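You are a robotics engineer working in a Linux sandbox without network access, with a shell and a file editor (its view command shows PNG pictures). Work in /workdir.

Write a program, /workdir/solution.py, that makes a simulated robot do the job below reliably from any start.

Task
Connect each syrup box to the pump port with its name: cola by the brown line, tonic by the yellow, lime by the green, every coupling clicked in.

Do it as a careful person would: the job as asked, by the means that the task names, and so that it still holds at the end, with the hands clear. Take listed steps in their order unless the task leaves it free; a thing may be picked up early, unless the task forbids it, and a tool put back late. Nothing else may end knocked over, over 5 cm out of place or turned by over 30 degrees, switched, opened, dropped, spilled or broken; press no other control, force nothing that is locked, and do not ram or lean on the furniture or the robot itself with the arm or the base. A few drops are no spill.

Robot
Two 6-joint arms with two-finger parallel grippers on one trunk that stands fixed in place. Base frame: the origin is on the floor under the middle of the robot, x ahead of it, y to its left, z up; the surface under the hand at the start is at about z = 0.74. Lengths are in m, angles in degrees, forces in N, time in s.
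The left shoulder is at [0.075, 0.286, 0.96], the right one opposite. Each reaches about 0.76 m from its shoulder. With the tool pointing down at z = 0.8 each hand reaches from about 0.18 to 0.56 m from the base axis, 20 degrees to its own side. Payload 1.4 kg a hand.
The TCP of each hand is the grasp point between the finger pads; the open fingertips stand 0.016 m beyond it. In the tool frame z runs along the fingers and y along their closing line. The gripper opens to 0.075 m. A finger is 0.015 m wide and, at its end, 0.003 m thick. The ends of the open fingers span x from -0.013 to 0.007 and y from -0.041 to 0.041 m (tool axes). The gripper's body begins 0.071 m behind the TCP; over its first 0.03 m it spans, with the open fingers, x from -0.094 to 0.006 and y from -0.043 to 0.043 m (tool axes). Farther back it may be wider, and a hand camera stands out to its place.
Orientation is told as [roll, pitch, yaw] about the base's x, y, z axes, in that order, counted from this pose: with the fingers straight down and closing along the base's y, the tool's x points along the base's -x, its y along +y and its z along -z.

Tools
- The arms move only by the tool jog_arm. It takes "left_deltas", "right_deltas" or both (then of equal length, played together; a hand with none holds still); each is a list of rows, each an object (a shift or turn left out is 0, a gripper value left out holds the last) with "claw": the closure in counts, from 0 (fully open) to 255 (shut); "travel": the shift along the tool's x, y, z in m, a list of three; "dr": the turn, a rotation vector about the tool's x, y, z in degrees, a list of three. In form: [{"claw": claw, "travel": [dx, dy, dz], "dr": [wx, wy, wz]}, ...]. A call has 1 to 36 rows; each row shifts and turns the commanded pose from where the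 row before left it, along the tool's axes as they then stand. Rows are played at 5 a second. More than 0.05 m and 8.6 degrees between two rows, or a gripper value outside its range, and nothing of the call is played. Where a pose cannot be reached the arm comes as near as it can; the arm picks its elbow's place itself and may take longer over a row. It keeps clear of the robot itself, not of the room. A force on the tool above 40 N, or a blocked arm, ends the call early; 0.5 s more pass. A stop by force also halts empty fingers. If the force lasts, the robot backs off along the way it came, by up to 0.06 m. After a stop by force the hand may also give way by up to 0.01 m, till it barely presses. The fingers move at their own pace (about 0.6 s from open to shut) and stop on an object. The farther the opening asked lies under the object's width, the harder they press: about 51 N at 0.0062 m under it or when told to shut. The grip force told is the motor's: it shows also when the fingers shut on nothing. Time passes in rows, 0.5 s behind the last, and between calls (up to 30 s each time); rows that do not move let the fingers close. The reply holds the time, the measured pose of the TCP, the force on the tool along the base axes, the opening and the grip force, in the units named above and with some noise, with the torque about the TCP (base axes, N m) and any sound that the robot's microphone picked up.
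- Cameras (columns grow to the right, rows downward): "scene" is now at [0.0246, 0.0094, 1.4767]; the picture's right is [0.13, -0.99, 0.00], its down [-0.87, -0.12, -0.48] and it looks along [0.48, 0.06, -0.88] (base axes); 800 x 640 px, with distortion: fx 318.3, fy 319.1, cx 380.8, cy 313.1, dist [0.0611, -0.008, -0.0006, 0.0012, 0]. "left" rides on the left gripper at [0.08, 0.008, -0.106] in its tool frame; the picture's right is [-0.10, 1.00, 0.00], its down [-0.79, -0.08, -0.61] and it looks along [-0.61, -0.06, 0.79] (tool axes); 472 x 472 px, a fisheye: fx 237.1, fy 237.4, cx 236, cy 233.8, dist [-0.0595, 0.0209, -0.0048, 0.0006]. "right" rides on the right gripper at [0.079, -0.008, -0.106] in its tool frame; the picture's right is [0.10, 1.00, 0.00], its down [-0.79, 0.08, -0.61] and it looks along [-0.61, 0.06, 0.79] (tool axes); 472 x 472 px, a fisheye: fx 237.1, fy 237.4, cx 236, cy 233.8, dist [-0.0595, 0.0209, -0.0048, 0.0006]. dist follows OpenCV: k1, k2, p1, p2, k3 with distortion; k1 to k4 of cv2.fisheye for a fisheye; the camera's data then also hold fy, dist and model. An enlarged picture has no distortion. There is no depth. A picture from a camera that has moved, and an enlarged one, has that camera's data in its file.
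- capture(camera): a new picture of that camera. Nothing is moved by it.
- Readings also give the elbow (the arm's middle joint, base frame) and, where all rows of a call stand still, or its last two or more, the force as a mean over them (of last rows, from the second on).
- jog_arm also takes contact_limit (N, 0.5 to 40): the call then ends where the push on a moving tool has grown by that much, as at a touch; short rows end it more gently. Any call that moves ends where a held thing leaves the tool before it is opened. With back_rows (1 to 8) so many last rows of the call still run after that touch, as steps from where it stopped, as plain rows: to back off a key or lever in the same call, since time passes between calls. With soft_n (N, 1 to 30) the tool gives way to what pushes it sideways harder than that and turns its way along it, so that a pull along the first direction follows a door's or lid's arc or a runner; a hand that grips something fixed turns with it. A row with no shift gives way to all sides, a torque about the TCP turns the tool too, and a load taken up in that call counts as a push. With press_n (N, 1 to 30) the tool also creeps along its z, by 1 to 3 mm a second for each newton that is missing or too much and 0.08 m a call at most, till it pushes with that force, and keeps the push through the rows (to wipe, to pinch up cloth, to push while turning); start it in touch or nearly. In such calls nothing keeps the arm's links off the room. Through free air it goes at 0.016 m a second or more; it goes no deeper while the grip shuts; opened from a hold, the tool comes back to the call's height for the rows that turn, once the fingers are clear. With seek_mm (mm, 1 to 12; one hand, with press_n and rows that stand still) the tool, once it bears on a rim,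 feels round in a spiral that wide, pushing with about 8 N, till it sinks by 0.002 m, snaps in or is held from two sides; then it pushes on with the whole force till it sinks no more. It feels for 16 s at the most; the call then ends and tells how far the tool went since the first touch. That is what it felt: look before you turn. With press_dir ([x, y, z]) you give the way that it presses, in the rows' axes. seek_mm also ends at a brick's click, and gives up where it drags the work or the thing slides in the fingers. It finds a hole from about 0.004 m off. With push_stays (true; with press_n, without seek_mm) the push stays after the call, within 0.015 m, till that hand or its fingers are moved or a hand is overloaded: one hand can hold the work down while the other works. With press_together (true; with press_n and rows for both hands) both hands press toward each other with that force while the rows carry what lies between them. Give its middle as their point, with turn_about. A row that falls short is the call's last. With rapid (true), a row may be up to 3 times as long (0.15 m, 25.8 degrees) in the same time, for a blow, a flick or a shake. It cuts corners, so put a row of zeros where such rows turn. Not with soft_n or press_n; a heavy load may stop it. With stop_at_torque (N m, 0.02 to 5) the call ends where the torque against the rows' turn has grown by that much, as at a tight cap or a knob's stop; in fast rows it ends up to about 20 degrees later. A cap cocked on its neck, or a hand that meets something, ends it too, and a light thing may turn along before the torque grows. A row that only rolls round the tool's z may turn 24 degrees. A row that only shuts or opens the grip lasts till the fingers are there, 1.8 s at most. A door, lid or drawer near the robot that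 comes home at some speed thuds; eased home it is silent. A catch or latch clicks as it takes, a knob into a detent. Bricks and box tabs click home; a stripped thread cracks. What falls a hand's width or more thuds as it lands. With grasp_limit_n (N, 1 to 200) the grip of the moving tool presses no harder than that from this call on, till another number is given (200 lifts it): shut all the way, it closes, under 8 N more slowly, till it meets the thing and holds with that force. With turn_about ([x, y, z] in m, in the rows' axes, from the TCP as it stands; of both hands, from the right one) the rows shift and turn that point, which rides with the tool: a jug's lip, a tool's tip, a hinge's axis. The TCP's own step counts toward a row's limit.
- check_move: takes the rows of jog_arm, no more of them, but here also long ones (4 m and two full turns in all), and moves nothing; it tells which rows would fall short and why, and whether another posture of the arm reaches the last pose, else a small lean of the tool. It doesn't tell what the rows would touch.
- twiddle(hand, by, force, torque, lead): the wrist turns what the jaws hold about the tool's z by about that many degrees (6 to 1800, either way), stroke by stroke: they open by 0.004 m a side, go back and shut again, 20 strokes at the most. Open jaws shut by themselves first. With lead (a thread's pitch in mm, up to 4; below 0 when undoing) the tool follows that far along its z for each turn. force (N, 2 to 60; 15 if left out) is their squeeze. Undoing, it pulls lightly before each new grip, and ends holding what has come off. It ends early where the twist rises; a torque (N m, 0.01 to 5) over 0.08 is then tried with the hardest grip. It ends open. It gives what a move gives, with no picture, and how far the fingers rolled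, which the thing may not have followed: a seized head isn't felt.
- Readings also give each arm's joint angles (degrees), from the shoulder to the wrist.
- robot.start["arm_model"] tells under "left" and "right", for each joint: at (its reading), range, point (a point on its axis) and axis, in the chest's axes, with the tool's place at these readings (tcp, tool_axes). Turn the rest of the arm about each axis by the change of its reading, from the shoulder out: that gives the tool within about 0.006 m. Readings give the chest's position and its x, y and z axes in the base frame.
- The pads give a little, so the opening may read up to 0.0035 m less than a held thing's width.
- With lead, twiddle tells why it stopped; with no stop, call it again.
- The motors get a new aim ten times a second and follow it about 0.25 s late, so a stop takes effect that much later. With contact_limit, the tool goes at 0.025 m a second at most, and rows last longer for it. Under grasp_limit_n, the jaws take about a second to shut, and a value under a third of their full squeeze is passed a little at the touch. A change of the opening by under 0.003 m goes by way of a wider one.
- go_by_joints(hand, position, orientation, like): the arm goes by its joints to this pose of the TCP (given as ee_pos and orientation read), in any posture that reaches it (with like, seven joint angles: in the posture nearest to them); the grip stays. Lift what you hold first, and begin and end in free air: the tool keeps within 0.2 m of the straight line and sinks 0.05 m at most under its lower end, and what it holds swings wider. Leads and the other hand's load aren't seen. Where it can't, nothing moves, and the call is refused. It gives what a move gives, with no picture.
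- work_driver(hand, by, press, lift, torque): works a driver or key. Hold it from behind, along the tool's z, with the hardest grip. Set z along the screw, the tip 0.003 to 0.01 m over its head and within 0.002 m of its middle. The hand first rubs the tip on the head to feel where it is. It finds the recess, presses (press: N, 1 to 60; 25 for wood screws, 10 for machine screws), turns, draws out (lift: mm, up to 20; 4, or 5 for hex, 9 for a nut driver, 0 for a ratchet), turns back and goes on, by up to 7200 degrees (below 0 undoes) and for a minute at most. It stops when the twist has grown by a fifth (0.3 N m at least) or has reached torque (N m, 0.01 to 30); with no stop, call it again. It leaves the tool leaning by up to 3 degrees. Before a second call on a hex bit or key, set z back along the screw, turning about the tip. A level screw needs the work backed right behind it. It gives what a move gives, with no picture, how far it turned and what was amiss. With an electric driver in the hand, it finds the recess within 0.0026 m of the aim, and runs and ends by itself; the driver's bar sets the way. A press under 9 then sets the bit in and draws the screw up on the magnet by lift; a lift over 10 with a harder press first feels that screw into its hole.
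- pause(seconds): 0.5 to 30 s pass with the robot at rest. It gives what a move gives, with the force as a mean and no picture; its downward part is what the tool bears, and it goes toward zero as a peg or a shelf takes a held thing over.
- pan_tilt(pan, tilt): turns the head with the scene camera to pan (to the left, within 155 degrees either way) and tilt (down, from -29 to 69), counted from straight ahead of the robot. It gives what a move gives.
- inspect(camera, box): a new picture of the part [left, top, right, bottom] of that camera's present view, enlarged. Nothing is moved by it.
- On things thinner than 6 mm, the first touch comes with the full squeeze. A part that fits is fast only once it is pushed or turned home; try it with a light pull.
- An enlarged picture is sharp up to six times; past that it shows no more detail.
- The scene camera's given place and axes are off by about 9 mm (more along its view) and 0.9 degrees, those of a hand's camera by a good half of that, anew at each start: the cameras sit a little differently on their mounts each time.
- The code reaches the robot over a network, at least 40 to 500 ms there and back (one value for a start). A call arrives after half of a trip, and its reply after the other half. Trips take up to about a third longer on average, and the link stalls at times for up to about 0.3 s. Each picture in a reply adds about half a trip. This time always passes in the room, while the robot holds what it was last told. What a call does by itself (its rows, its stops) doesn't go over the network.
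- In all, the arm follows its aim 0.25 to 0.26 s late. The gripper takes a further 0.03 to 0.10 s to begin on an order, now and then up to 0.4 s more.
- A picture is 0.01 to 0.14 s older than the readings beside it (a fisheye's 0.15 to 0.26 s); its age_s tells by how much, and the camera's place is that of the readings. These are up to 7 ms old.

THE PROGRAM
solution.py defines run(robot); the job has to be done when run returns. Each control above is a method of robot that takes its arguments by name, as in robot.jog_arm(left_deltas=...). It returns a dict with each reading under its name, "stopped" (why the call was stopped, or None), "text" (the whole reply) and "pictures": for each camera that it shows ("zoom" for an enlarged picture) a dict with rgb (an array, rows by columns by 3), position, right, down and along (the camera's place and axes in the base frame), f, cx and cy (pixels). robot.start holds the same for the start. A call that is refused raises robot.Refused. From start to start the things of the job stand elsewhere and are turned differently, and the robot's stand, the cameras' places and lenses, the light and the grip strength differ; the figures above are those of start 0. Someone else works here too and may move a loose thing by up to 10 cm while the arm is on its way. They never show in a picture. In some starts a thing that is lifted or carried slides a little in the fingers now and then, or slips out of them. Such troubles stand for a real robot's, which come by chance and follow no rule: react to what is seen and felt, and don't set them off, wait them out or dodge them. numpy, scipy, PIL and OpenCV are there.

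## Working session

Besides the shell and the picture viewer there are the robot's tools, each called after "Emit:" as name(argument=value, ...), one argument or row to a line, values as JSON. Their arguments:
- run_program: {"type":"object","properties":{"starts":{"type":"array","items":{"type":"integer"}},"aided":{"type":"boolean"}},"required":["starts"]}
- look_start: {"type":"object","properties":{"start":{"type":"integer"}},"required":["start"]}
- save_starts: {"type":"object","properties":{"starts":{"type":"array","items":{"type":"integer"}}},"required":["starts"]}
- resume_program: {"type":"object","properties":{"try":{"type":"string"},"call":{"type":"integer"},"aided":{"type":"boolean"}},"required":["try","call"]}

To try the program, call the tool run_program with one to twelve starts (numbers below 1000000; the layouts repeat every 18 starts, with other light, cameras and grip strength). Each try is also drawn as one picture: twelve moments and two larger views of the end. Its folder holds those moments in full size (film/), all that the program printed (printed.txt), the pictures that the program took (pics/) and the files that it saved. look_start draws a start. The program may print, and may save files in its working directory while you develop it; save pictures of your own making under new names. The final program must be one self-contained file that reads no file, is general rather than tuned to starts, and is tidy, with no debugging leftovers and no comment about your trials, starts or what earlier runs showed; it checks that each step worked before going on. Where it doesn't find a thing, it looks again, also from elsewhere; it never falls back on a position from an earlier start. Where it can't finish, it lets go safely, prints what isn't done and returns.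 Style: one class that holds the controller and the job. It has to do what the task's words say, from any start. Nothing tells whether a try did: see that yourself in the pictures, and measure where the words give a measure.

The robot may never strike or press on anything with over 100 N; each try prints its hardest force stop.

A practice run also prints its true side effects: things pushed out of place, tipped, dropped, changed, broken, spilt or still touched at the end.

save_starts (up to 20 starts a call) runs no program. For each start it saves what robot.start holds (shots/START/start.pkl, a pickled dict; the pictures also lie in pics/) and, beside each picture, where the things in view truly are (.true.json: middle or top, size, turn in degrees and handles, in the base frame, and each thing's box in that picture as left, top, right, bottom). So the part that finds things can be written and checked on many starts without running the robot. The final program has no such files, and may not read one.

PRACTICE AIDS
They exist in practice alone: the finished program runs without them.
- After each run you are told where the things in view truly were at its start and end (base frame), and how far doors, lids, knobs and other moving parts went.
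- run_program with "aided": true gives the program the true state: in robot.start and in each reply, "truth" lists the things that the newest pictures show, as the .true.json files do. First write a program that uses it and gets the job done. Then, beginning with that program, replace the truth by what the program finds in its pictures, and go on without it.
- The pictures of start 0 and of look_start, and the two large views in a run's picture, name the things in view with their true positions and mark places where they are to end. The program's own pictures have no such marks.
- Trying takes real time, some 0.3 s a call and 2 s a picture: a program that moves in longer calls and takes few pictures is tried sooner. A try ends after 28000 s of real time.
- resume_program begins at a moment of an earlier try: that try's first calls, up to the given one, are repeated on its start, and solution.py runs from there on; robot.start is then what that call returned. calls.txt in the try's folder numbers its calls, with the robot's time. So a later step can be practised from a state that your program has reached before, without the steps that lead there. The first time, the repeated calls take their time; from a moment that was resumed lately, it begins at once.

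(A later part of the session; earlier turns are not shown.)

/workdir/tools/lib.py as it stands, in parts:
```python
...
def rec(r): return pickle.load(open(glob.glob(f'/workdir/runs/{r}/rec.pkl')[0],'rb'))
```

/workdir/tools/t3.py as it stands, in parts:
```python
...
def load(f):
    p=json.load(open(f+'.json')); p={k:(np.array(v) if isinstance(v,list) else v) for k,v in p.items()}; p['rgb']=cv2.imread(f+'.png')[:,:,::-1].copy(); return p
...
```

```bash
cd /workdir; cat src/b_vis.py
```

```text
# ---------------------------------------------------------------- picture processing

def log_image(rgb, blur=1.0):
    return np.log(cv2.GaussianBlur(rgb.astype(np.float32), (0, 0), blur) + 10)


def sample(image, pixels):
    """Bilinear values at an array of pixels of shape (rows, columns, 2)."""
    return cv2.remap(image, np.float32(pixels), None, cv2.INTER_LINEAR, borderMode=cv2.BORDER_REPLICATE)


def tints(rgb, blur=1.0):
    """For each line colour, how strongly each pixel has it, from 0 (like the table) to 1."""
    logs = log_image(rgb, blur)
    red, yellow = logs[..., 0] - logs[..., 1], logs[..., 1] - logs[..., 2]
    wood = (logs[..., 0] > np.percentile(logs[..., 0], 50)) & (yellow > 0.1) & (yellow < 0.65) & (red > -0.05)
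    wood_red, wood_yellow = (np.median(red[wood]), np.median(yellow[wood])) if wood.any() else (0.15, 0.3)
    red, yellow = red - wood_red, yellow - wood_yellow
    return {"green": np.clip(np.minimum((-red - 0.1) / 0.35, (yellow + 0.2) / 0.2), 0, 1),
            "brown": np.clip((red - 0.5 * np.maximum(yellow, 0) - 0.02) / 0.2, 0, 1),
            "yellow": np.clip(np.minimum((yellow - np.abs(red) - 0.15) / 0.35, (red + 0.25) / 0.1), 0, 1)}


def edge_maps(rgb, blur, bins=8):
    """The strength, from 0 to 1, of edges across each of several directions."""
    down, right = np.gradient(log_image(rgb, blur) - log_image(rgb, 3 * blur), axis=(0, 1))
    maps = []
    for angle in np.arange(bins) * np.pi / bins:
        across = np.linalg.norm(right * np.cos(angle) + down * np.sin(angle), axis=2)
        along = np.linalg.norm(down * np.cos(angle) - right * np.sin(angle), axis=2)
        strength = np.maximum(across - along, 0).astype(np.float32) * blur
        maps.append(strength / (strength + 0.06))
    return maps


def pixel_normals(picture, frame, points, tangents):
    """Pixels of a model's edge points, and the directions across the edges there."""
    pixels = project(picture, apply(frame, points))
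    along = project(picture, apply(frame, points + 1e-4 * tangents)) - pixels
    along /= np.maximum(np.linalg.norm(along, axis=1, keepdims=True), 1e-12)
    return pixels, np.c_[along[:, 1], -along[:, 0]]


def shifted_views(image, pixels, reach, stride):
    """For each pixel, the image's values over a square grid of shifts."""
    shifts = np.arange(-reach, reach + 1, stride)
    columns = np.clip(np.rint(pixels[:, :1]).astype(int) + shifts, 0, image.shape[1] - 1)
    rows = np.clip(np.rint(pixels[:, 1:]).astype(int) + shifts, 0, image.shape[0] - 1)
    return image[rows[:, :, None], columns[:, None, :]]


def slid(picture, frame, shift):
    """The frame moved at its depth so that its picture shifts by so many pixels."""
    return pose(np.r_[np.asarray(shift) * frame[2, 3] / picture["f"], 0]) @ frame


def deeper(frame, distance):
    """The frame moved away from the camera along its line of sight."""
    return pose(distance * frame[:3, 3] / np.linalg.norm(frame[:3, 3])) @ frame


def match_edges(picture, model, guesses, window, tint=None, tinted=None):
    """Of the guessed poses, each slid about by up to window, the one whose edges fit best, and how well.

    With tint, a pose counts for more where that picture is bright at the model's tinted points.
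    """
    scale = picture["f"] / guesses[0][2, 3]
    reach, stride = int(window * scale), max(1, int(round(0.0004 * scale)))
    maps = edge_maps(picture["rgb"], max(1.2, 0.0003 * scale))
    edges = model(inverse(guesses[0])[:3, 3])
    best = (guesses[0], -1.0)
    for guess in guesses:
        pixels, normals = pixel_normals(picture, guess, *edges)
        bins = np.rint(np.arctan2(normals[:, 1], normals[:, 0]) * len(maps) / np.pi).astype(int) % len(maps)
        score = sum(shifted_views(maps[k], pixels[bins == k], reach, stride).sum(axis=0) for k in set(bins)) / len(bins)
        if tint is not None:
            score *= 0.4 + 0.6 * shifted_views(tint, project(picture, apply(guess, tinted)), reach, stride).mean(axis=0)
        row, column = np.unravel_index(score.argmax(), score.shape)
        if score[row, column] > best[1]:
            best = (slid(picture, guess, stride * np.array([column, row]) - reach), score[row, column])
    return best


def nearest_edges(image, pixels, normals, reach):
    """How far along each normal the best edge lies, and its strength."""
    steps = np.arange(-reach - 1, reach + 1.1, 0.5)
    lines = pixels[:, None] + steps[:, None] * normals[:, None]
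    along = normals[:, None, ::-1] * [1, -1]
    profiles = np.mean([sample(image, lines + side * along) for side in (-1.5, 0, 1.5)], axis=0)
    strength = np.linalg.norm(profiles[:, 2:] - profiles[:, :-2], axis=2)
    peaks = (strength[:, 1:-1] >= strength[:, :-2]) & (strength[:, 1:-1] >= strength[:, 2:])
    merit = peaks * np.sqrt(strength[:, 1:-1]) * np.exp(-0.5 * (steps[2:-2] / reach) ** 2)
    best, index = merit.argmax(axis=1), np.arange(len(pixels))
    before, peak, after = (strength[index, best + k] for k in range(3))
    fine = 0.25 * (before - after) / np.minimum(before - 2 * peak + after, -1e-9)
    height, width = image.shape[:2]
    inside = ((pixels > 3) & (pixels < [width - 4, height - 4])).all(axis=1) & peaks.any(axis=1)
    return steps[best + 2] + np.clip(fine, -0.5, 0.5), np.where(inside, peak, 0)


def fit_edges(picture, model, frame, expected, spread, reaches, clear=None):
    """Fits a model's edges to a picture. Gives its pose in the camera's frame and the share of edges found.

    model(eye) lists the edge points and tangents that show from eye; spread tells how far each of the six
    coordinates may stray from the expected pose; clear marks the pixels that nothing else hides.
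    """
    image = np.sqrt(cv2.GaussianBlur(picture["rgb"].astype(np.float32), (0, 0), 0.8))
    for reach in reaches:
        points, tangents = model(inverse(frame)[:3, 3])
        if clear is not None:
            shown = cv2.remap(clear, np.float32([project(picture, apply(frame, points))]), None, cv2.INTER_NEAREST)[0] > 0
            points, tangents = points[shown], tangents[shown]
        if len(points) < 8:
            return frame, 0.0
        pixels, normals = pixel_normals(picture, frame, points, tangents)
        distance, strength = nearest_edges(image, pixels, normals, reach)
        targets, trust = pixels + distance[:, None] * normals, np.clip((strength - 0.05) / 0.25, 0, 1)

        def misses(step):
            return np.sum((project(picture, apply(nudged(frame, step), points)) - targets) * normals, axis=1)

        slopes = np.transpose([(misses(1e-6 * unit) + distance) / 1e-6 for unit in np.eye(6)])
        step, drift = np.zeros(6), offset(expected, frame)
        for _ in range(6):
            weights = 0.3 * trust / (1 + ((slopes @ step - distance) / (0.3 * reach)) ** 2)
            step = np.linalg.solve(slopes.T @ (slopes * weights[:, None]) + np.diag(spread ** -2.0),
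                                   slopes.T @ (weights * distance) - drift / spread ** 2)
        found = np.mean(trust * (np.abs(misses(step)) < 1.2))
        frame = nudged(frame, step)
    return frame, found


def spread(millimetres, degrees):
    return np.r_[np.ones(3) * millimetres / 1000, np.radians(np.ones(3) * degrees)]


def along_segment(start, end, count):
    fractions = (np.arange(count)[:, None] + 0.75) / (count + 0.5)
    span = np.subtract(end, start)
    return start + fractions * span, np.tile(span / np.linalg.norm(span), (count, 1))


def joined(edges):
    points, tangents = zip(*edges)
    return np.vstack(points), np.vstack(tangents)


# ---------------------------------------------------------------- the coupling, seen from a hand

def coupling_edges(eye):
    """The edges of the bevelled eight-sided body that show from eye."""
    half, radius = BODY_LENGTH / 2, BODY_WIDTH / 2
    profile = np.array([(-half, 0), (-half, radius - REAR_BEVEL), (REAR_BEVEL - half, radius),
                        (half - FRONT_BEVEL, radius), (half, radius - FRONT_BEVEL), (half, 0)])

    def vertex(ring, side):
        angle, reach = (side - 0.5) * np.pi / 4, profile[ring, 1] / np.cos(np.pi / 8)
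        return np.array([profile[ring, 0], reach * np.sin(angle), reach * np.cos(angle)])

    def shows(band, side):
        (run, rise), angle = profile[band + 1] - profile[band], side * np.pi / 4
        return (eye - vertex(band, side)) @ [-rise, run * np.sin(angle), run * np.cos(angle)] > 0

    edges = []
    for side in range(8):
        if shows(2, side) or shows(2, side - 1):
            edges.append(along_segment(vertex(2, side), vertex(3, side), 8))
        for ring in range(1, 5):
            if side != 4 and (shows(ring - 1, side) or shows(ring, side)):
                edges.append(along_segment(vertex(ring, side), vertex(ring, side + 1), 5))
    return joined(edges)


def match_coupling(picture, colour, guesses, window):
    angles = np.radians([-90, -60, -30, 0, 30, 60, 90])
    rear_face = 0.0068 * np.c_[np.zeros(7), np.sin(angles), np.cos(angles)] - [BODY_LENGTH / 2, 0, 0]
    return match_edges(picture, coupling_edges, guesses, window, tints(picture["rgb"], 1.5)[colour], rear_face)


def find_lying_coupling(picture, colour, expected, window):
    """The pose, in the camera's frame, of a coupling on the table near the expected one, or None."""
    wide = window > 0.008
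    guesses = [deeper(expected @ pose(rotation=turn(yaw=yaw)), depth)
               for yaw in ((0, -7, 7, -14, 14) if wide else (0, -5, 5))
               for depth in ((0, -0.008, 0.008, -0.016, 0.016) if wide else (0, -0.005, 0.005))]
    frame, score = match_coupling(picture, colour, guesses, window)
    frame, found = fit_edges(picture, coupling_edges, frame, frame, spread(10, [3, 3, 6]), (5, 4, 3, 2, 2))
    return frame, score, found


def find_held_coupling(picture, colour, expected, window):
    """The pose, in the camera's frame, of a coupling between the fingers, or None."""
    guesses = [deeper(expected @ pose(rotation=turn(pitch=pitch)), depth)
               for pitch in (0, -3, 3, -6, 6, -9, 9) for depth in (0, -0.004, 0.004)]
    frame, score = match_coupling(picture, colour, guesses, window)
    frame, found = fit_edges(picture, coupling_edges, frame, frame, spread(5, [2, 4, 2]), (5, 4, 3, 2, 2))
    return frame, score, found


# ---------------------------------------------------------------- the fingers, seen from their hand

def finger_edges(width):
    """The outline of both fingertips in the tool's frame."""
    edges = []
    for side in (1, -1):
        (tip, tip_front, tip_outer), (knee, knee_front, knee_outer) = finger_sections(width, side)[:2]
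        edges += [along_segment(tip, tip_outer, 6), along_segment(tip, tip_front, 6),
                  along_segment(tip_front, knee_front, 10), along_segment(tip_outer, (tip_outer + 2 * knee_outer) / 3, 10)]
    return joined(edges)


def finger_sections(width, side):
    """For each cut across a finger: its inner back corner, inner front corner and outer back corner."""
    return np.array([[(FINGER_CORNER[0], side * width / 2, z), (front, side * width / 2, z),
                      (FINGER_CORNER[0], side * (width / 2 + thickness), z)] for z, front, thickness in FINGER_CUTS])


def clear_of_hand(picture, tool, width, held=None):
    """Marks the pixels that neither the gripper nor the coupling in it hides; poses are in the camera's frame."""
    parts = [apply(tool, list(itertools.product((0.007, -0.09), (-0.045, 0.045), (-0.06, -0.075))))]
    for side in (1, -1):
        sections = finger_sections(width, side)
        parts += [apply(tool, sections[k:k + 2].reshape(-1, 3)) for k in range(len(sections) - 1)]
    if held is not None:
        ring = np.array([(0, np.cos(angle), np.sin(angle)) for angle in (np.arange(8) + 0.5) * np.pi / 4])
        for back, front, radius in ((-0.05, 0, 0.006), (-BODY_LENGTH / 2, BODY_LENGTH / 2, 0.0098), (0, NOSE_TIP, 0.0047)):
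            parts.append(apply(held, np.r_[radius * ring + [back, 0, 0], radius * ring + [front, 0, 0]]))
    clear = np.ones(picture["rgb"].shape[:2], np.uint8)
    for part in parts:
        hull = cv2.convexHull(np.int32(np.clip(project(picture, part), -9999, 9999)))
        cv2.fillConvexPoly(clear, hull, 0)
        cv2.polylines(clear, [hull], True, 0, int(0.012 * picture["f"]) + 1)
    return clear


# ---------------------------------------------------------------- ports

def face_view(picture, frame, image, half_size, pitch):
    """The image as it would look head-on in the plane x = 0 of a frame, with the y and z of each pixel."""
    y, z = np.meshgrid(*(np.arange(half, -half, -pitch) for half in half_size))
    pixels = project(picture, apply(frame, np.c_[np.zeros(y.size), y.ravel(), z.ravel()])).reshape(*y.shape, 2)
    return cv2.remap(image, np.float32(pixels), None, cv2.INTER_LINEAR), y, z


def hole_scores(picture, frame, half_size, clear=None):
    """How much each place in a frame's plane x = 0 looks like a dark hole in a white block, with its y and z."""
    pitch = 0.0008
    whiteness = log_image(picture["rgb"])[..., 2]
    shown = np.ones_like(whiteness) if clear is None else clear.astype(np.float32)
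    view, y, z = face_view(picture, frame, np.dstack([shown, shown * whiteness, shown * whiteness ** 2]), half_size, pitch)
    radius = np.hypot(*np.mgrid[-14:15, -14:15]) * pitch
    parts = []
    for area in (radius < 0.7 * HOLE_RADIUS, (radius > 1.3 * HOLE_RADIUS) & (radius < 0.011)):
        share, first, second = cv2.split(cv2.filter2D(view, -1, np.float32(area) / area.sum(), borderType=cv2.BORDER_CONSTANT))
        mean = first / np.maximum(share, 1e-6)
        parts.append((share, mean, np.sqrt(np.maximum(second / np.maximum(share, 1e-6) - mean ** 2, 0))))
    (hole_share, hole, hole_noise), (ring_share, ring, ring_noise) = parts
    score = (ring - hole) / (np.abs(ring - hole) + 2 * hole_noise + 2 * ring_noise + 0.2)
    return score * np.clip(hole_share / 0.6, 0, 1) * np.clip(ring_share / 0.45, 0, 1), y, z


def hole_edges(centre=0.0, count=36):
    angles = np.arange(count) * 2 * np.pi / count
    sine, cosine, zero = np.sin(angles), np.cos(angles), np.zeros(count)
    return np.c_[zero, centre + HOLE_RADIUS * cosine, HOLE_RADIUS * sine], np.c_[zero, -sine, cosine]


def find_hole(picture, expected, window, clear):
    """The pose, in the camera's frame, of a port near the expected one, and how sure that is."""
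    best = (expected, -1.0)
    for depth in np.array([0, -0.5, 0.5, -1, 1]) * min(window, 0.016):
        plane = deeper(expected, depth)
        scores, y, z = hole_scores(picture, plane, (window + 0.012, window + 0.012), clear)
        index = scores.argmax()
        if scores.flat[index] > best[1]:
            best = (plane @ pose([0, y.flat[index], z.flat[index]]), scores.flat[index])
    frame, score = best
    frame, found = fit_edges(picture, lambda eye: hole_edges(), frame, frame, spread(15, 0.1), (8, 5, 3, 2, 2), clear)
    return frame, score, found
```

```bash
cd /workdir; cat src/c_scene.py; cat src/exp2.py; cat tools/lib.py
```

```text
# ---------------------------------------------------------------- the table, seen from above

def peaks(score, size, least):
    return np.nonzero((score == ndimage.maximum_filter(score, size)) & (score > least))


def top_view(picture, frame, image, half_size, pitch):
    """The image as it would look from above in the plane z = 0 of a frame, x up, with the x and y of each pixel."""
    plane = inverse(camera_pose(picture)) @ frame @ pose(rotation=turn(pitch=90))
    view, y, x = face_view(picture, plane, image, half_size[::-1], pitch)
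    return view, x, y


def lettering(name, width, height):
    """The name in bold capitals, filling so many pixels."""
    canvas = np.zeros((90, 400), np.uint8)
    cv2.putText(canvas, name, (10, 75), cv2.FONT_HERSHEY_SIMPLEX, 2.6, 255, 13, cv2.LINE_AA)
    left, top, columns, rows = cv2.boundingRect(canvas)
    letters = cv2.resize(canvas[top:top + rows, left:left + columns], (width, height), interpolation=cv2.INTER_AREA)
    return cv2.GaussianBlur(np.pad(np.float32(letters), 2), (0, 0), 1.0)


def read_label(picture, hole, kind):
    """For each name, how well it fits the label over a hole, and the yaw at which it fits best."""
    pitch, body = 0.001, BODIES[kind]
    grey = np.float32(picture["rgb"]).mean(axis=2)
    words = {name: [lettering(name, width, height) for width, height in body.letters] for name in LINES}
    fits = {name: (0.0, 0.0) for name in LINES}
    for yaw in range(-24, 25, 3):
        label = pose(hole, turn(yaw=yaw)) @ pose([body.label, 0, body.top])
        view = cv2.GaussianBlur(top_view(picture, label, grey, (0.015, body.half_width - 0.003), pitch)[0], (0, 0), 1.0)
        for name in LINES:
            fit = max(np.abs(cv2.matchTemplate(view, word, cv2.TM_CCOEFF_NORMED)).max() for word in words[name])
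            fits[name] = max(fits[name], (fit, yaw))
    return fits


def find_ports(picture):
    """The free ports in a picture from above, as (fit, kind, name, pose)."""
    to_camera, plane = inverse(camera_pose(picture)), pose([0.52, 0.05, TABLE + HOLE_HEIGHT])
    scores, y, z = hole_scores(picture, to_camera @ plane, (0.55, 0.2))
    index = peaks(scores, 15, 0.45)
    pixels = project(picture, apply(to_camera @ plane, np.c_[0 * y[index], y[index], z[index]]))
    ports = []
    for hole in on_level(picture, pixels, plane[2, 3]):
        fits = [(fit, kind, name, yaw) for kind in BODIES for name, (fit, yaw) in read_label(picture, hole, kind).items()]
        fit, kind, name, yaw = max(fits)
        ports.append((fit, kind, name, pose(hole, turn(yaw=yaw))))
    return ports


def find_couplings(picture, colour, bodies, height=TABLE + BODY_WIDTH / 2):
    """The couplings of a colour that lie at a height, as (score, pose); bodies lists corners of what is none."""
    pitch, middle = 0.0015, pose([0.42, 0.06, height])
    tint = tints(picture["rgb"], 0.7)[colour]
    for corners in bodies:
        pixels = project(picture, apply(inverse(camera_pose(picture)), corners))
        cv2.fillConvexPoly(tint, cv2.convexHull(np.int32(pixels)), 0)
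    tint, x, y = top_view(picture, middle, np.clip(2.5 * tint - 0.4, 0, 1), (0.3, 0.62), pitch)
    solid = cv2.blur(tint, (9, 9))
    solid[:32], solid[-32:], solid[:, :32], solid[:, -32:] = 0, 0, 0, 0
    rows, columns = np.nonzero((solid > 0.55) & (cv2.blur(tint, (31, 31)) < 0.6))
    widened, yaws = cv2.dilate(tint, np.ones((3, 3))), np.arange(0, 360, 6)

    def share(image, yaw, along, across):
        points = np.array(list(itertools.product(along, across))) / 1000 @ turn(yaw=yaw)[:2, :2].T
        down, right = np.rint(-points.T / pitch).astype(int)
        return image[rows[:, None] + down, columns[:, None] + right].mean(axis=1)

    def score(yaw):
        body, beside = share(tint, yaw, range(-14, 15, 4), (-7, -3, 0, 3, 7)), share(tint, yaw, range(-28, 25, 4), (-14, 14))
        nose, ferrule = share(tint, yaw, range(21, 42, 4), (-3, 0, 3)), share(tint, yaw, (-23, -20), (-4, 0, 4))
        hose = share(widened, yaw, range(-42, -29, 3), (-2, 2))
        return (body * (1 - beside)) ** 2 * (1 - 0.7 * nose) * (1 - 0.4 * ferrule) * (0.5 + 0.5 * hose)

    scores, best, turned = np.array([score(yaw) for yaw in yaws]), np.zeros_like(tint), np.zeros_like(tint)
    best[rows, columns], turned[rows, columns] = scores.max(axis=0), yaws[scores.argmax(axis=0)]
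    best += 0.01 * cv2.GaussianBlur(tint, (0, 0), 6)
    return sorted(((best[at], pose(apply(middle, [x[at], y[at], 0]), turn(yaw=turned[at])))
                   for at in zip(*peaks(best, 21, 0.1))), key=lambda found: -found[0])


def body_corners(kind, port):
    body = BODIES[kind]
    return apply(port, list(itertools.product((BLOCK_DEPTH, BLOCK_DEPTH + BODY_DEPTH),
                                              (-body.half_width - 0.004, body.half_width + 0.004), (-HOLE_HEIGHT, body.top))))


import pickle
np.set_printoptions(precision=4,suppress=True,linewidth=200)
class M:
    def __init__(s,robot):
        s.robot=robot; s.reply=robot.start
        s.chain={h:arm_chain(robot.start,h) for h in HANDS}
        s.aim={h:s.read(h) for h in HANDS}
        s.fish={h:robot.start['pictures'][h] for h in HANDS}
        s.mount={h:inverse(s.read(h))@camera_pose(s.fish[h]) for h in HANDS}
        s.fix={h:np.eye(4) for h in HANDS}
        s.lags={h:np.radians([[-.4,-1.25,-.95,-.8,-.65,-.63],[.3,1.05,.6,.8,.75,.63]]) for h in HANDS}
        s.truth={}; s.note(robot.start); s.rec=[]
    def note(s,o):
        for t in o.get('truth') or []:
            k=t['name']+('' if 'coupling' not in t['name'] else ' L' if t['centre'][1]>.08 else ' R'); s.truth[k]=t
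    def read(s,h): return pose(s.reply[h+'_ee_pos'],turn(*s.reply[h+'_orientation'])@FINGERS_DOWN)
    def joints(s,h,f=None): return solve_joints(s.chain[h],s.read(h) if f is None else f,np.radians(s.reply[h+'_joint angles'])[JOINTS])
    def play(s,h,poses,width=None,step=.04,hold=1,**kw):
        rows=[];at=s.aim[h]
        for g in poses:
            d=offset(at,g); n=int(max(1,np.ceil(np.linalg.norm(d[:3])/step),np.ceil(np.degrees(np.linalg.norm(d[3:]))/8)))
            a=at
            for i in range(1,n+1):
                b=nudged(at,d*i/n); e=offset(a,b); rows.append({'travel':e[:3].tolist(),'dr':np.degrees(e[3:]).tolist()}); a=b
            at=g
        rows+=[{'travel':[0,0,0]} for _ in range(hold)]
        if width is not None: rows[0]['claw']=int(round(255*(1-width/.075)))
        s.reply=s.robot.jog_arm(**{h+'_deltas':rows},**kw); s.aim[h]=at
        extra=[l for l in s.reply['text'].split('\n') if not l.startswith(('left_','right_','t:','chest','head')) and 'joints allow' not in l]
        if extra: print('   !',s.reply['t'],extra)
        if s.reply['stopped']: s.aim[h]=s.read(h)
    def reach(s,h,goal,step=.008,**kw):
        q0=s.joints(h); q=s.joints(h,goal); d=q-q0; L=s.lags[h]
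        lag=L.mean(0)+np.clip(d/np.radians(.3),-1,1)*(L[1]-L[0])/2
        s.play(h,[forward(s.chain[h],q+lag)[0]],step=step,hold=2,**kw)
        q1=s.joints(h); now=q+lag-q1
        for j in range(6):
            if abs(q1[j]-q0[j])>np.radians(1): k=int(q1[j]>q0[j]); L[k,j]+=.6*(now[j]-L[k,j])
        print('  reach d',np.degrees(d).round(1),'err',np.degrees(q-q1).round(2),((goal-s.read(h))[:3,3]*1e3).round(1))
    def zoom(s,h,pt_tool,half,tag):
        uv=project(s.fish[h],apply(inverse(s.mount[h]),pt_tool))[0]
        o=s.robot.inspect(camera=h,box=[int(uv[0]-half),int(uv[1]-half),int(uv[0]+half),int(uv[1]+half)]); s.note(o)
        s.rec.append(dict(tag=tag,hand=h,pic=o['pictures']['zoom'],tool=s.read(h),width=s.reply[h+'_width'],truth=dict(s.truth),fix=s.fix[h]))
        pic=o['pictures']['zoom']; return pic, s.read(h)@inverse(s.fix[h])@inverse(s.read(h))@camera_pose(pic)
    def calibrate(s,h):
        pic,cam=s.zoom(h,FINGER_CORNER,85,'open x'); exp=inverse(cam)@s.read(h); m=lambda eye:finger_edges(s.reply[h+'_width'])
        f,sc=match_edges(pic,m,[deeper(exp,d) for d in np.arange(-.012,.0121,.002)],.008)
        f,fd=fit_edges(pic,m,f,f,spread(5,.3),(4,3,2,2)); s.fix[h]=inverse(exp)@f; print('fix',s.fix[h][:3,3],sc,fd)
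    def grasp(s,h,col,c):
        grip=inverse(pose(np.array([-.005,0,-.006])-tool_pose([0,0,0],30)[:3,:3]@FINGER_CORNER,tool_pose([0,0,0],30)[:3,:3]))
        s.play(h,[pose([0,0,.1])@c@inverse(grip),pose([0,0,.035])@c@inverse(grip)],width=.036,hold=2)
        for k,(pt,half,w) in enumerate((([.008,0,.012],60,.02),([0,0,0],50,.006),([0,0,0],50,.006))):
            pic,cam=s.zoom(h,FINGER_CORNER+pt,half,('down ' if k else 'hover ')+col)
            f,sc,fd=find_lying_coupling(pic,col,inverse(cam)@c,w); n=cam@f
            print(' seen',(offset(c,n)*[1e3,1e3,1e3,57,57,57]).round(1),round(sc,2),round(fd,2)); c=n
            e=offset(c,s.read(h)@grip)*[1e3,1e3,1e3,57,57,57]; print(' grip err',e.round(1))
            if k and abs(e[0])<3 and abs(e[1])<3 and abs(e[2])<1.5: break
            s.reach(h,c@inverse(grip))
        held=inverse(s.read(h))@c; held[1,3]=0
        s.play(h,[s.aim[h]],width=0,hold=5); print('  grip',s.reply[h+'_width'],s.reply[h+'_finger_force'])
        s.play(h,[pose([0,0,.06])@s.aim[h]],step=.02)
        return held
    def see(s,h,col,held,P,w,tag):
        pic,cam=s.zoom(h,FINGER_CORNER+[-.012,0,0],45,tag+' '+col); tool=inverse(cam)@s.read(h)
        f,sc,fd=find_held_coupling(pic,col,tool@held,.004); held=inverse(tool)@f
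        p,sp,fp=find_hole(pic,inverse(cam)@P,w,clear_of_hand(pic,tool@pose([0,held[1,3],0]),.018,f))
        p=deeper(p,-.025*np.linalg.norm(p[:3,3]))
        print(tag,'held',(held[:3,3]*1e3).round(1),ang(pose(rotation=FINGERS_DOWN)@held),'%.2f %.2f'%(sc,fd),'hole %.2f %.2f'%(sp,fp),(offset(P,cam@p)*1e3)[:3].round(1),'tip',(apply(inverse(p)@f,[NOSE_TIP,0,0])*1e3).round(1))
        return held,cam@p
    def state(s,h,held,P,tag):
        c=inverse(P)@s.read(h)@held
        print(tag,'tip',(apply(c,[NOSE_TIP,0,0])*1e3).round(1),ang(c),'F',s.reply[h+'_wrist_force'],s.reply[h+'_ft_torque'],'lag',np.degrees(s.joints(h,s.aim[h])-s.joints(h)).round(1))
def ang(f): return Rotation.from_matrix(f[:3,:3]).as_euler('xyz',degrees=True).round(1)
def run(robot):
    m=M(robot); h='left'; col='green'
    m.play('left',[tool_pose([.27,.46,.99])]); m.play('right',[tool_pose([.27,-.42,.99])])
    m.note(robot.capture(camera='scene'))
    m.calibrate(h)
    t=m.truth['green coupling L']
    held=m.grasp(h,col,pose(t['centre'],turn(yaw=90)))
    b=m.truth['lime syrup box']; P=pose([*b['centre'][:2],.78],turn(0,0,b['yaw']+90))@pose([-.081,0,0])
    pre=lambda gap:P@pose([-gap-NOSE_TIP,0,0])@inverse(held)
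    m.play(h,[pose([0,0,.04])@pre(.05),pre(.05)],hold=2)
    held,P=m.see(h,col,held,P,.02,'far45')
    m.reach(h,pre(.02)); held,P=m.see(h,col,held,P,.006,'near')
    for i in range(2):
        m.reach(h,pre(.04),step=.02); m.reach(h,pre(.02))
    held,P=m.see(h,col,held,P,.006,'near')
    m.reach(h,pre(.02),step=.02)
    pickle.dump((held,P,m.aim,m.lags,m.fix),open('state.pkl','wb'))
    L=m.lags[h].copy(); m.reach(h,pre(-.005)); m.state(h,held,P,'in')
    m.zoom(h,FINGER_CORNER+[-.012,0,0],45,'in '+col)
    sg=np.sign(m.joints(h,pre(0))-m.joints(h,pre(.01))); lag=np.where(sg>0,L[1],L[0])
    for F in (1,2,4,6,8,10,12,15,18,21,25):
        x=apply(inverse(P)@m.read(h)@held,[NOSE_TIP,0,0])[0]
        q=m.joints(h,pre(-x)); J=forward(m.chain[h],q)[1]
        tip=apply(m.read(h)@held,[NOSE_TIP,0,0])-m.read(h)[:3,3]; f=P[:3,0]*F
        m.play(h,[forward(m.chain[h],q+lag+J.T@np.r_[f,np.cross(tip,f)]/STIFFNESS)[0]],step=.008,hold=2); m.state(h,held,P,f'F{F}')
        if m.reply['stopped'] or 'click' in m.reply['text']: break
    m.zoom(h,FINGER_CORNER+[-.012,0,0],45,'pushed '+col)
    m.play(h,[m.read(h)],step=.01,hold=2); m.state(h,held,P,'relaxed')
    m.play(h,[m.aim[h]],width=.036,hold=3); m.play(h,[pose([-.02,0,.04])@m.aim[h]],step=.01,hold=2)
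    m.zoom(h,FINGER_CORNER+[.0,0,0.01],60,'after '+col)
    pickle.dump(m.rec,open('rec.pkl','wb'))
import pickle,glob,sys,time
def load_src(ns):
    for f in sorted(glob.glob('/workdir/src/[a-d]_*.py')): exec(compile(open(f).read(),f,'exec'),ns)
load_src(globals())
np.set_printoptions(precision=4,suppress=True,linewidth=200)
def draw(pic,frame,pts,im=None,col=(255,0,255),S=1):
    if im is None: im=cv2.resize(pic['rgb'][:,:,::-1],None,fx=S,fy=S,interpolation=cv2.INTER_CUBIC)
    for p in project(pic,apply(frame,pts)): cv2.circle(im,tuple(int(v) for v in np.rint(((p+.5)*S-.5)*16)),12,col,-1,cv2.LINE_AA,4)
    return im
def grid(ims,cols,out='/workdir/v/a.png',H=None):
    if H: ims=[cv2.resize(i,(i.shape[1]*H//i.shape[0],H),interpolation=cv2.INTER_AREA) for i in ims]
    h=max(i.shape[0] for i in ims);w=max(i.shape[1] for i in ims)
    ims=[np.pad(i,((0,h-i.shape[0]),(0,w-i.shape[1]),(0,0))) for i in ims]
    while len(ims)%cols: ims.append(ims[0]*0)
    cv2.imwrite(out,np.vstack([np.hstack(ims[r:r+cols]) for r in range(0,len(ims),cols)]))
def label(im,t): cv2.putText(im,t,(3,16),0,.55,(255,255,0),1,cv2.LINE_AA); return im
def ang(f): return Rotation.from_matrix(f[:3,:3]).as_euler('xyz',degrees=True).round(1)
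def rec(r): return pickle.load(open(glob.glob(f'/workdir/runs/{r}/rec.pkl')[0],'rb'))
```

```bash
cd /workdir; cat tools/t5.py tools/t6.py tools/recm.py tools/mont.py tools/mkres.py src/exp3.py src/r2.py; ls runs/007_start0 runs/009_start0 runs/008_start0; python3 -c "
import pickle
for r in ['007_start0','007_start13','008_start0','009_start0']:
    d=pickle.load(open(f'runs/{r}/rec.pkl','rb'))
    print(r,[(x['tag'],x['pic']['rgb'].shape[:2],round(x['pic']['f'])) for x in d])
"
```

```text
exec(open('tools/lib.py').read())
ims=[]
for run in ('007_start0','007_start13'):
    R=rec(run); mounts={}
    for i,r in enumerate(R):
        if 'hand' not in r: continue
        kind,col=r['tag'].split(); pic=r['pic']; cam=camera_pose(pic); exp=inverse(cam)@r['tool']
        if kind in('open','hover'):
            m=lambda eye:finger_edges(r['width'])
            f,s=match_edges(pic,m,[deeper(exp,d) for d in np.arange(-.012,.0121,.002)],.008)
            f,fd=fit_edges(pic,m,f,f,spread(5,.3),(4,3,2,2))
            print(run,i,r['tag'],r['hand'],r['width'],'%.2f %.2f'%(s,fd),(offset(exp,f)*[1e3,1e3,1e3,57,57,57]).round(1)); mounts[r['hand']]=inverse(exp)@f
            if i in(2,9): ims.append(draw(pic,f,m(0)[0]))
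        if kind in('far','far45','near') and r['width']>.01:
            tool=exp@mounts[r['hand']]
            held=tool@pose([0.002,0,.011],FINGERS_DOWN@turn(pitch=30))
            held,s,fd=find_held_coupling(pic,col,held,.008)
            clear=clear_of_hand(pic,tool,.018,held)
            name={v:k for k,v in LINES.items()}[col]
            b=r['truth'][name.lower()+' syrup box']; P=pose([*b['centre'][:2],.78],turn(0,0,b['yaw']+90))@pose([-.081,0,0])
            t0=time.time(); f,s,fd=find_hole(pic,inverse(cam)@P,.02,clear)
            print('   ',i,r['tag'],'%.2f %.2f'%(s,fd),(offset(inverse(cam)@P,f)*1e3)[:3].round(1),'tip in port',(apply(inverse(f)@held,[NOSE_TIP,0,0])*1e3).round(1),'%.2fs'%(time.time()-t0))
            im=draw(pic,f,hole_edges()[0]); im[clear==0]//=2
            if len(ims)<8: ims.append(im)
grid(ims[:8],4)
exec(open('tools/lib.py').read())
def peaks(score,size,least):
    return np.nonzero((score==ndimage.maximum_filter(score,size))&(score>least))
def holes(pic):
    cam=camera_pose(pic); plane=pose([.51,0.05,TABLE+HOLE_HEIGHT])
    sc,y,z=hole_scores(pic,inverse(cam)@plane,(.5,.16))
    i=peaks(sc,15,.3); pts=apply(plane,np.c_[0*y[i],y[i],z[i]])
    return on_level(pic,project(pic,apply(inverse(cam),pts)),TABLE+HOLE_HEIGHT),sc[i]
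ims=[]
for s in (21,27):
    R=rec(f'011_start{s}'); T={t['name']:t for t in R[0]['truth']}
    for r in R[2:]:
        t0=time.time(); H,sc=holes(r['pic'])
        if s in(21,27):
            for h,c in zip(H,sc):
                if c<.5: continue
                pump=h[1]<{21:0,27:.14}[s]
                if pump!=(r['tag']=='right'): continue
                yaw={21:3,27:-2}[s] if pump else 0
                top=inverse(camera_pose(r['pic']))@pose(h,turn(yaw=yaw))@pose([.05,0,.038 if pump else .05],turn(pitch=90))
                v,y,z=face_view(r['pic'],top,r['pic']['rgb'][:,:,::-1].copy(),(.06,.05),.0004)
                for k in range(0,300,25): cv2.line(v,(k,0),(k,6),(255,0,255)); cv2.line(v,(0,k),(6,k),(255,0,255))
                fr=inverse(camera_pose(r['pic']))@pose(h,turn(yaw=yaw))@pose([.022,0,0])
                w,y,z=face_view(r['pic'],fr,r['pic']['rgb'][:,:,::-1].copy(),(.06,.06),.0004)
                for k in range(0,300,25): cv2.line(w,(k,0),(k,6),(255,0,255)); cv2.line(w,(0,k),(6,k),(255,0,255))
                ims.append(np.vstack([v,w]))
grid(ims,6)
import sys,pickle,cv2,numpy as np
# recm.py out cols size rec:idx,idx...
out,cols,H=sys.argv[1],int(sys.argv[2]),int(sys.argv[3]); ims=[]
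for a in sys.argv[4:]:
    f,ix=a.split(':'); rec=pickle.load(open(f'runs/{f}/rec.pkl','rb'))
    for i in eval('['+ix+']'):
        r=rec[i]; im=r['pic']['rgb'][:,:,::-1].copy(); im=cv2.resize(im,(H*im.shape[1]//im.shape[0],H),interpolation=cv2.INTER_AREA)
        cv2.putText(im,f"{i} {r['tag']} {r.get('hand','')}",(3,14),0,.5,(255,0,255),1); ims.append(im)
W=max(i.shape[1] for i in ims)
ims=[np.pad(i,((0,0),(0,W-i.shape[1]),(0,0))) for i in ims]
while len(ims)%cols: ims.append(ims[0]*0)
cv2.imwrite(out,np.vstack([np.hstack(ims[r:r+cols]) for r in range(0,len(ims),cols)]))
import sys,cv2,numpy as np,os
# mont.py out cols height files...
out,cols,H=sys.argv[1],int(sys.argv[2]),int(sys.argv[3])
ims=[]
for f in sys.argv[4:]:
    im=cv2.imread(f); im=cv2.resize(im,(int(im.shape[1]*H/im.shape[0]),H),interpolation=cv2.INTER_AREA if H<im.shape[0] else cv2.INTER_CUBIC)
    cv2.putText(im,os.path.basename(f)[:-4],(3,14),0,0.5,(255,0,255),1); ims.append(im)
W=max(i.shape[1] for i in ims)
ims=[np.pad(i,((0,0),(0,W-i.shape[1]),(0,0))) for i in ims]
while len(ims)%cols: ims.append(ims[0]*0)
cv2.imwrite(out,np.vstack([np.hstack(ims[r:r+cols]) for r in range(0,len(ims),cols)]))
import sys,pickle,numpy as np
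run,body=sys.argv[1],sys.argv[2]
st=open(f'/workdir/runs/{run}/state.pkl','rb').read(); S=pickle.load(open(f'/workdir/shots/{int(run.split("start")[1])%18}/start.pkl','rb'))
base={k:S[k] for k in ('arm_model','chest position','chest axes')}
fish={h:{k:v for k,v in S['pictures'][h].items() if k!='rgb'} for h in('left','right')}
src=''.join(open(f'/workdir/src/{f}.py').read() for f in('a_geom','b_vis','exp2'))
src+=f'''
def restore(robot):
    m=M.__new__(M); m.robot=robot; m.reply=robot.start
    base,m.fish,S=pickle.loads({pickle.dumps((base,fish,{k:S[k] for k in S if 'ee_pos' in k or 'orientation' in k}))!r})
    m.chain={{h:arm_chain(base,h) for h in HANDS}}
    m.mount={{h:inverse(pose(S[h+'_ee_pos'],turn(*S[h+'_orientation'])@FINGERS_DOWN))@camera_pose(m.fish[h]) for h in HANDS}}
    held,P,m.aim,m.lags,m.fix=pickle.loads({st!r}); m.truth={{}}; m.rec=[]
    return m,held,P
'''+open(body).read()
open('/workdir/solution.py','w').write(src)
def run(robot):
    m=M(robot)
    m.play('left',[tool_pose([.27,.46,.99])]); m.play('right',[tool_pose([.27,-.42,.99])])
    robot.pan_tilt(pan=5,tilt=60)
    o=robot.capture(camera='scene'); m.note(o); sp=o['pictures']['scene']; T=o['truth']
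    m.rec.append(dict(tag='scene',pic=sp,truth=T))
    for tag,(x0,x1,y0,y1) in dict(all=(.2,.7,-.45,.55),left=(.42,.68,-.05,.48),right=(.42,.68,-.36,.14)).items():
        px=project(sp,apply(inverse(camera_pose(sp)),list(itertools.product((x0,x1),(y0,y1),(.74,.8)))))
        o=robot.inspect(camera='scene',box=[int(v) for v in (*px.min(0),*px.max(0))])
        m.rec.append(dict(tag=tag,pic=o['pictures']['zoom'],truth=T))
    pickle.dump(m.rec,open('rec.pkl','wb'))
def run(robot):
    m,held,P0=restore(robot); h='left'; col='green'
    P=P0
    pre=lambda gap:P@pose([-gap-NOSE_TIP,0,0])@inverse(held)
    L=m.lags[h].copy(); sg=np.sign(m.joints(h,pre(0))-m.joints(h,pre(.01))); lag=np.where(sg>0,L[1],L[0]); back=np.where(sg>0,L[0],L[1])
    def cmd(F,x=None):
        if x is None: x=apply(inverse(P)@m.read(h)@held,[NOSE_TIP,0,0])[0]
        q=m.joints(h,pre(-x)); J=forward(m.chain[h],q)[1]
        tip=apply(m.read(h)@held,[NOSE_TIP,0,0])-m.read(h)[:3,3]; f=P0[:3,0]*F
        return forward(m.chain[h],q+(lag if F>0 else back if F<0 else L.mean(0))+J.T@np.r_[f,np.cross(tip,f)]/STIFFNESS)[0]
    def push(Fs,x=None,step=.03):
        m.play(h,[cmd(F,x) for F in Fs],step=step,hold=2); m.state(h,held,P0,f'  F{Fs[-1]}')
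    for dy,dz,pitch,yaw in ((2.5,0,0,0),(-2.5,0,0,0),(0,2.5,0,0),(0,-2.5,0,0),(4.5,0,0,0),(0,-4.5,0,0),(0,4.5,0,0),(0,0,0,6),(0,0,0,-15),(0,0,7,0),(0,0,-7,0),(0,0,0,-5)):
        print('==',dy,dz,pitch,yaw); P=P0@pose([0,dy/1e3,dz/1e3],turn(0,pitch,yaw))
        m.reach(h,pre(.025),step=.02); m.reach(h,pre(-.002)); m.state(h,held,P0,'  in')
        push([1,2,3,4],.008); push([6,8],.012)
        if yaw==-5: break
        push([0]); 
        for F in (-3,-6,-9,-12):
            push([F])
            if apply(inverse(P0)@m.read(h)@held,[NOSE_TIP,0,0])[0]<0: break
    push([10,12,14,16,18,20,22,24,24,18,12,6,0],.019,step=.05)
    pickle.dump(m.rec,open('rec.pkl','wb'))
runs/007_start0:
calls.txt
film
film.png
pics
printed.txt
rec.pkl
solution.py

runs/008_start0:
calls.txt
film
film.png
pics
printed.txt
rec.pkl
solution.py
state.pkl

runs/009_start0:
calls.txt
film
film.png
pics
printed.txt
rec.pkl
solution.py
007_start0 [('scene', (640, 800), 318), ('open green', (472, 472), 560), ('hover green', (472, 472), 824), ('down green', (472, 472), 1173), ('shut green', (472, 472), 1173), ('far green', (472, 472), 476), ('far45 green', (472, 472), 1194), ('near green', (472, 472), 1194), ('open green', (472, 472), 563), ('hover green', (472, 472), 829), ('down green', (472, 472), 1176), ('shut green', (472, 472), 1176), ('far green', (472, 472), 477), ('far45 green', (472, 472), 1197), ('near green', (472, 472), 1197), ('open brown', (472, 472), 560), ('hover brown', (472, 472), 824), ('down brown', (472, 472), 1173), ('shut brown', (472, 472), 1173), ('far brown', (472, 472), 476), ('far45 brown', (472, 472), 1194), ('near brown', (472, 472), 1194), ('open brown', (472, 472), 563), ('hover brown', (472, 472), 829), ('down brown', (472, 472), 1176), ('shut brown', (472, 472), 1176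), ('far brown', (472, 472), 477), ('far45 brown', (472, 472), 1197), ('near brown', (472, 472), 1197), ('open yellow', (472, 472), 560), ('hover yellow', (472, 472), 824), ('down yellow', (472, 472), 1173), ('shut yellow', (472, 472), 1173), ('far yellow', (472, 472), 476), ('far45 yellow', (472, 472), 1194), ('near yellow', (472, 472), 1194), ('open yellow', (472, 472), 563), ('hover yellow', (472, 472), 829), ('down yellow', (472, 472), 1176), ('shut yellow', (472, 472), 1176), ('far yellow', (472, 472), 477), ('far45 yellow', (472, 472), 1197), ('near yellow', (472, 472), 1197)]
007_start13 [('scene', (640, 800), 375), ('open green', (472, 472), 562), ('hover green', (472, 472), 827), ('down green', (472, 472), 1176), ('shut green', (472, 472), 1176), ('far green', (472, 472), 477), ('far45 green', (472, 472), 1195), ('near green', (472, 472), 1195), ('open green', (472, 472), 564), ('hover green', (472, 472), 830), ('down green', (472, 472), 1180), ('shut green', (472, 472), 1180), ('far green', (472, 472), 477), ('far45 green', (472, 472), 1197), ('near green', (472, 472), 1197), ('open brown', (472, 472), 562), ('hover brown', (472, 472), 827), ('down brown', (472, 472), 1176), ('shut brown', (472, 472), 1176), ('far brown', (472, 472), 477), ('far45 brown', (472, 472), 1195), ('near brown', (472, 472), 1195), ('open brown', (472, 472), 564), ('hover brown', (472, 472), 830), ('down brown', (472, 472), 1180), ('shut brown', (472, 472), 1180), ('far brown', (472, 472), 477), ('far45 brown', (472, 472), 1197), ('near brown', (472, 472), 1197), ('open yellow', (472, 472), 562), ('hover yellow', (472, 472), 827), ('down yellow', (472, 472), 1176), ('shut yellow', (472, 472), 1176), ('far yellow', (472, 472), 477), ('far45 yellow', (472, 472), 1195), ('near yellow', (472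, 472), 1195), ('open yellow', (472, 472), 564), ('hover yellow', (472, 472), 830), ('down yellow', (472, 472), 1180), ('shut yellow', (472, 472), 1180), ('far yellow', (472, 472), 477), ('far45 yellow', (472, 472), 1197), ('near yellow', (472, 472), 1197)]
008_start0 [('open x', (472, 472), 560), ('hover green', (472, 472), 824), ('down green', (472, 472), 1046), ('far45 green', (472, 472), 1194), ('near green', (472, 472), 1194), ('near green', (472, 472), 1194), ('in green', (472, 472), 1194), ('pushed green', (472, 472), 1194), ('after green', (472, 472), 842)]
009_start0 [('a green', (472, 472), 1194), ('b green', (472, 472), 1194), ('c green', (472, 472), 1194)]
```

View /workdir/start0/pics/000_scene.png

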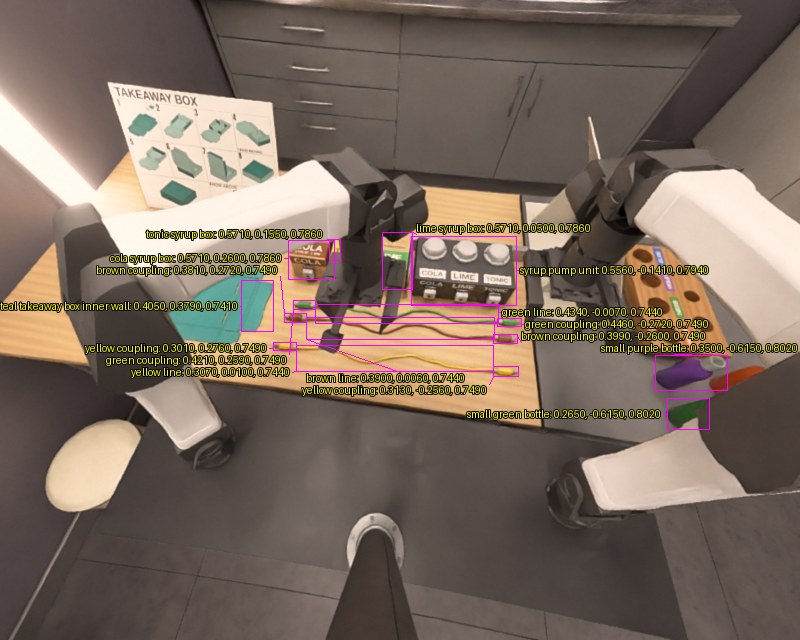

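```bash
cd /workdir; python3 tools/recm.py v/a.png 3 472 007_start0:5,12,19 007_start13:26,33,40; python3 tools/recm.py v/b.png 1 700 011_start21:1
```

```text
(no output)
```

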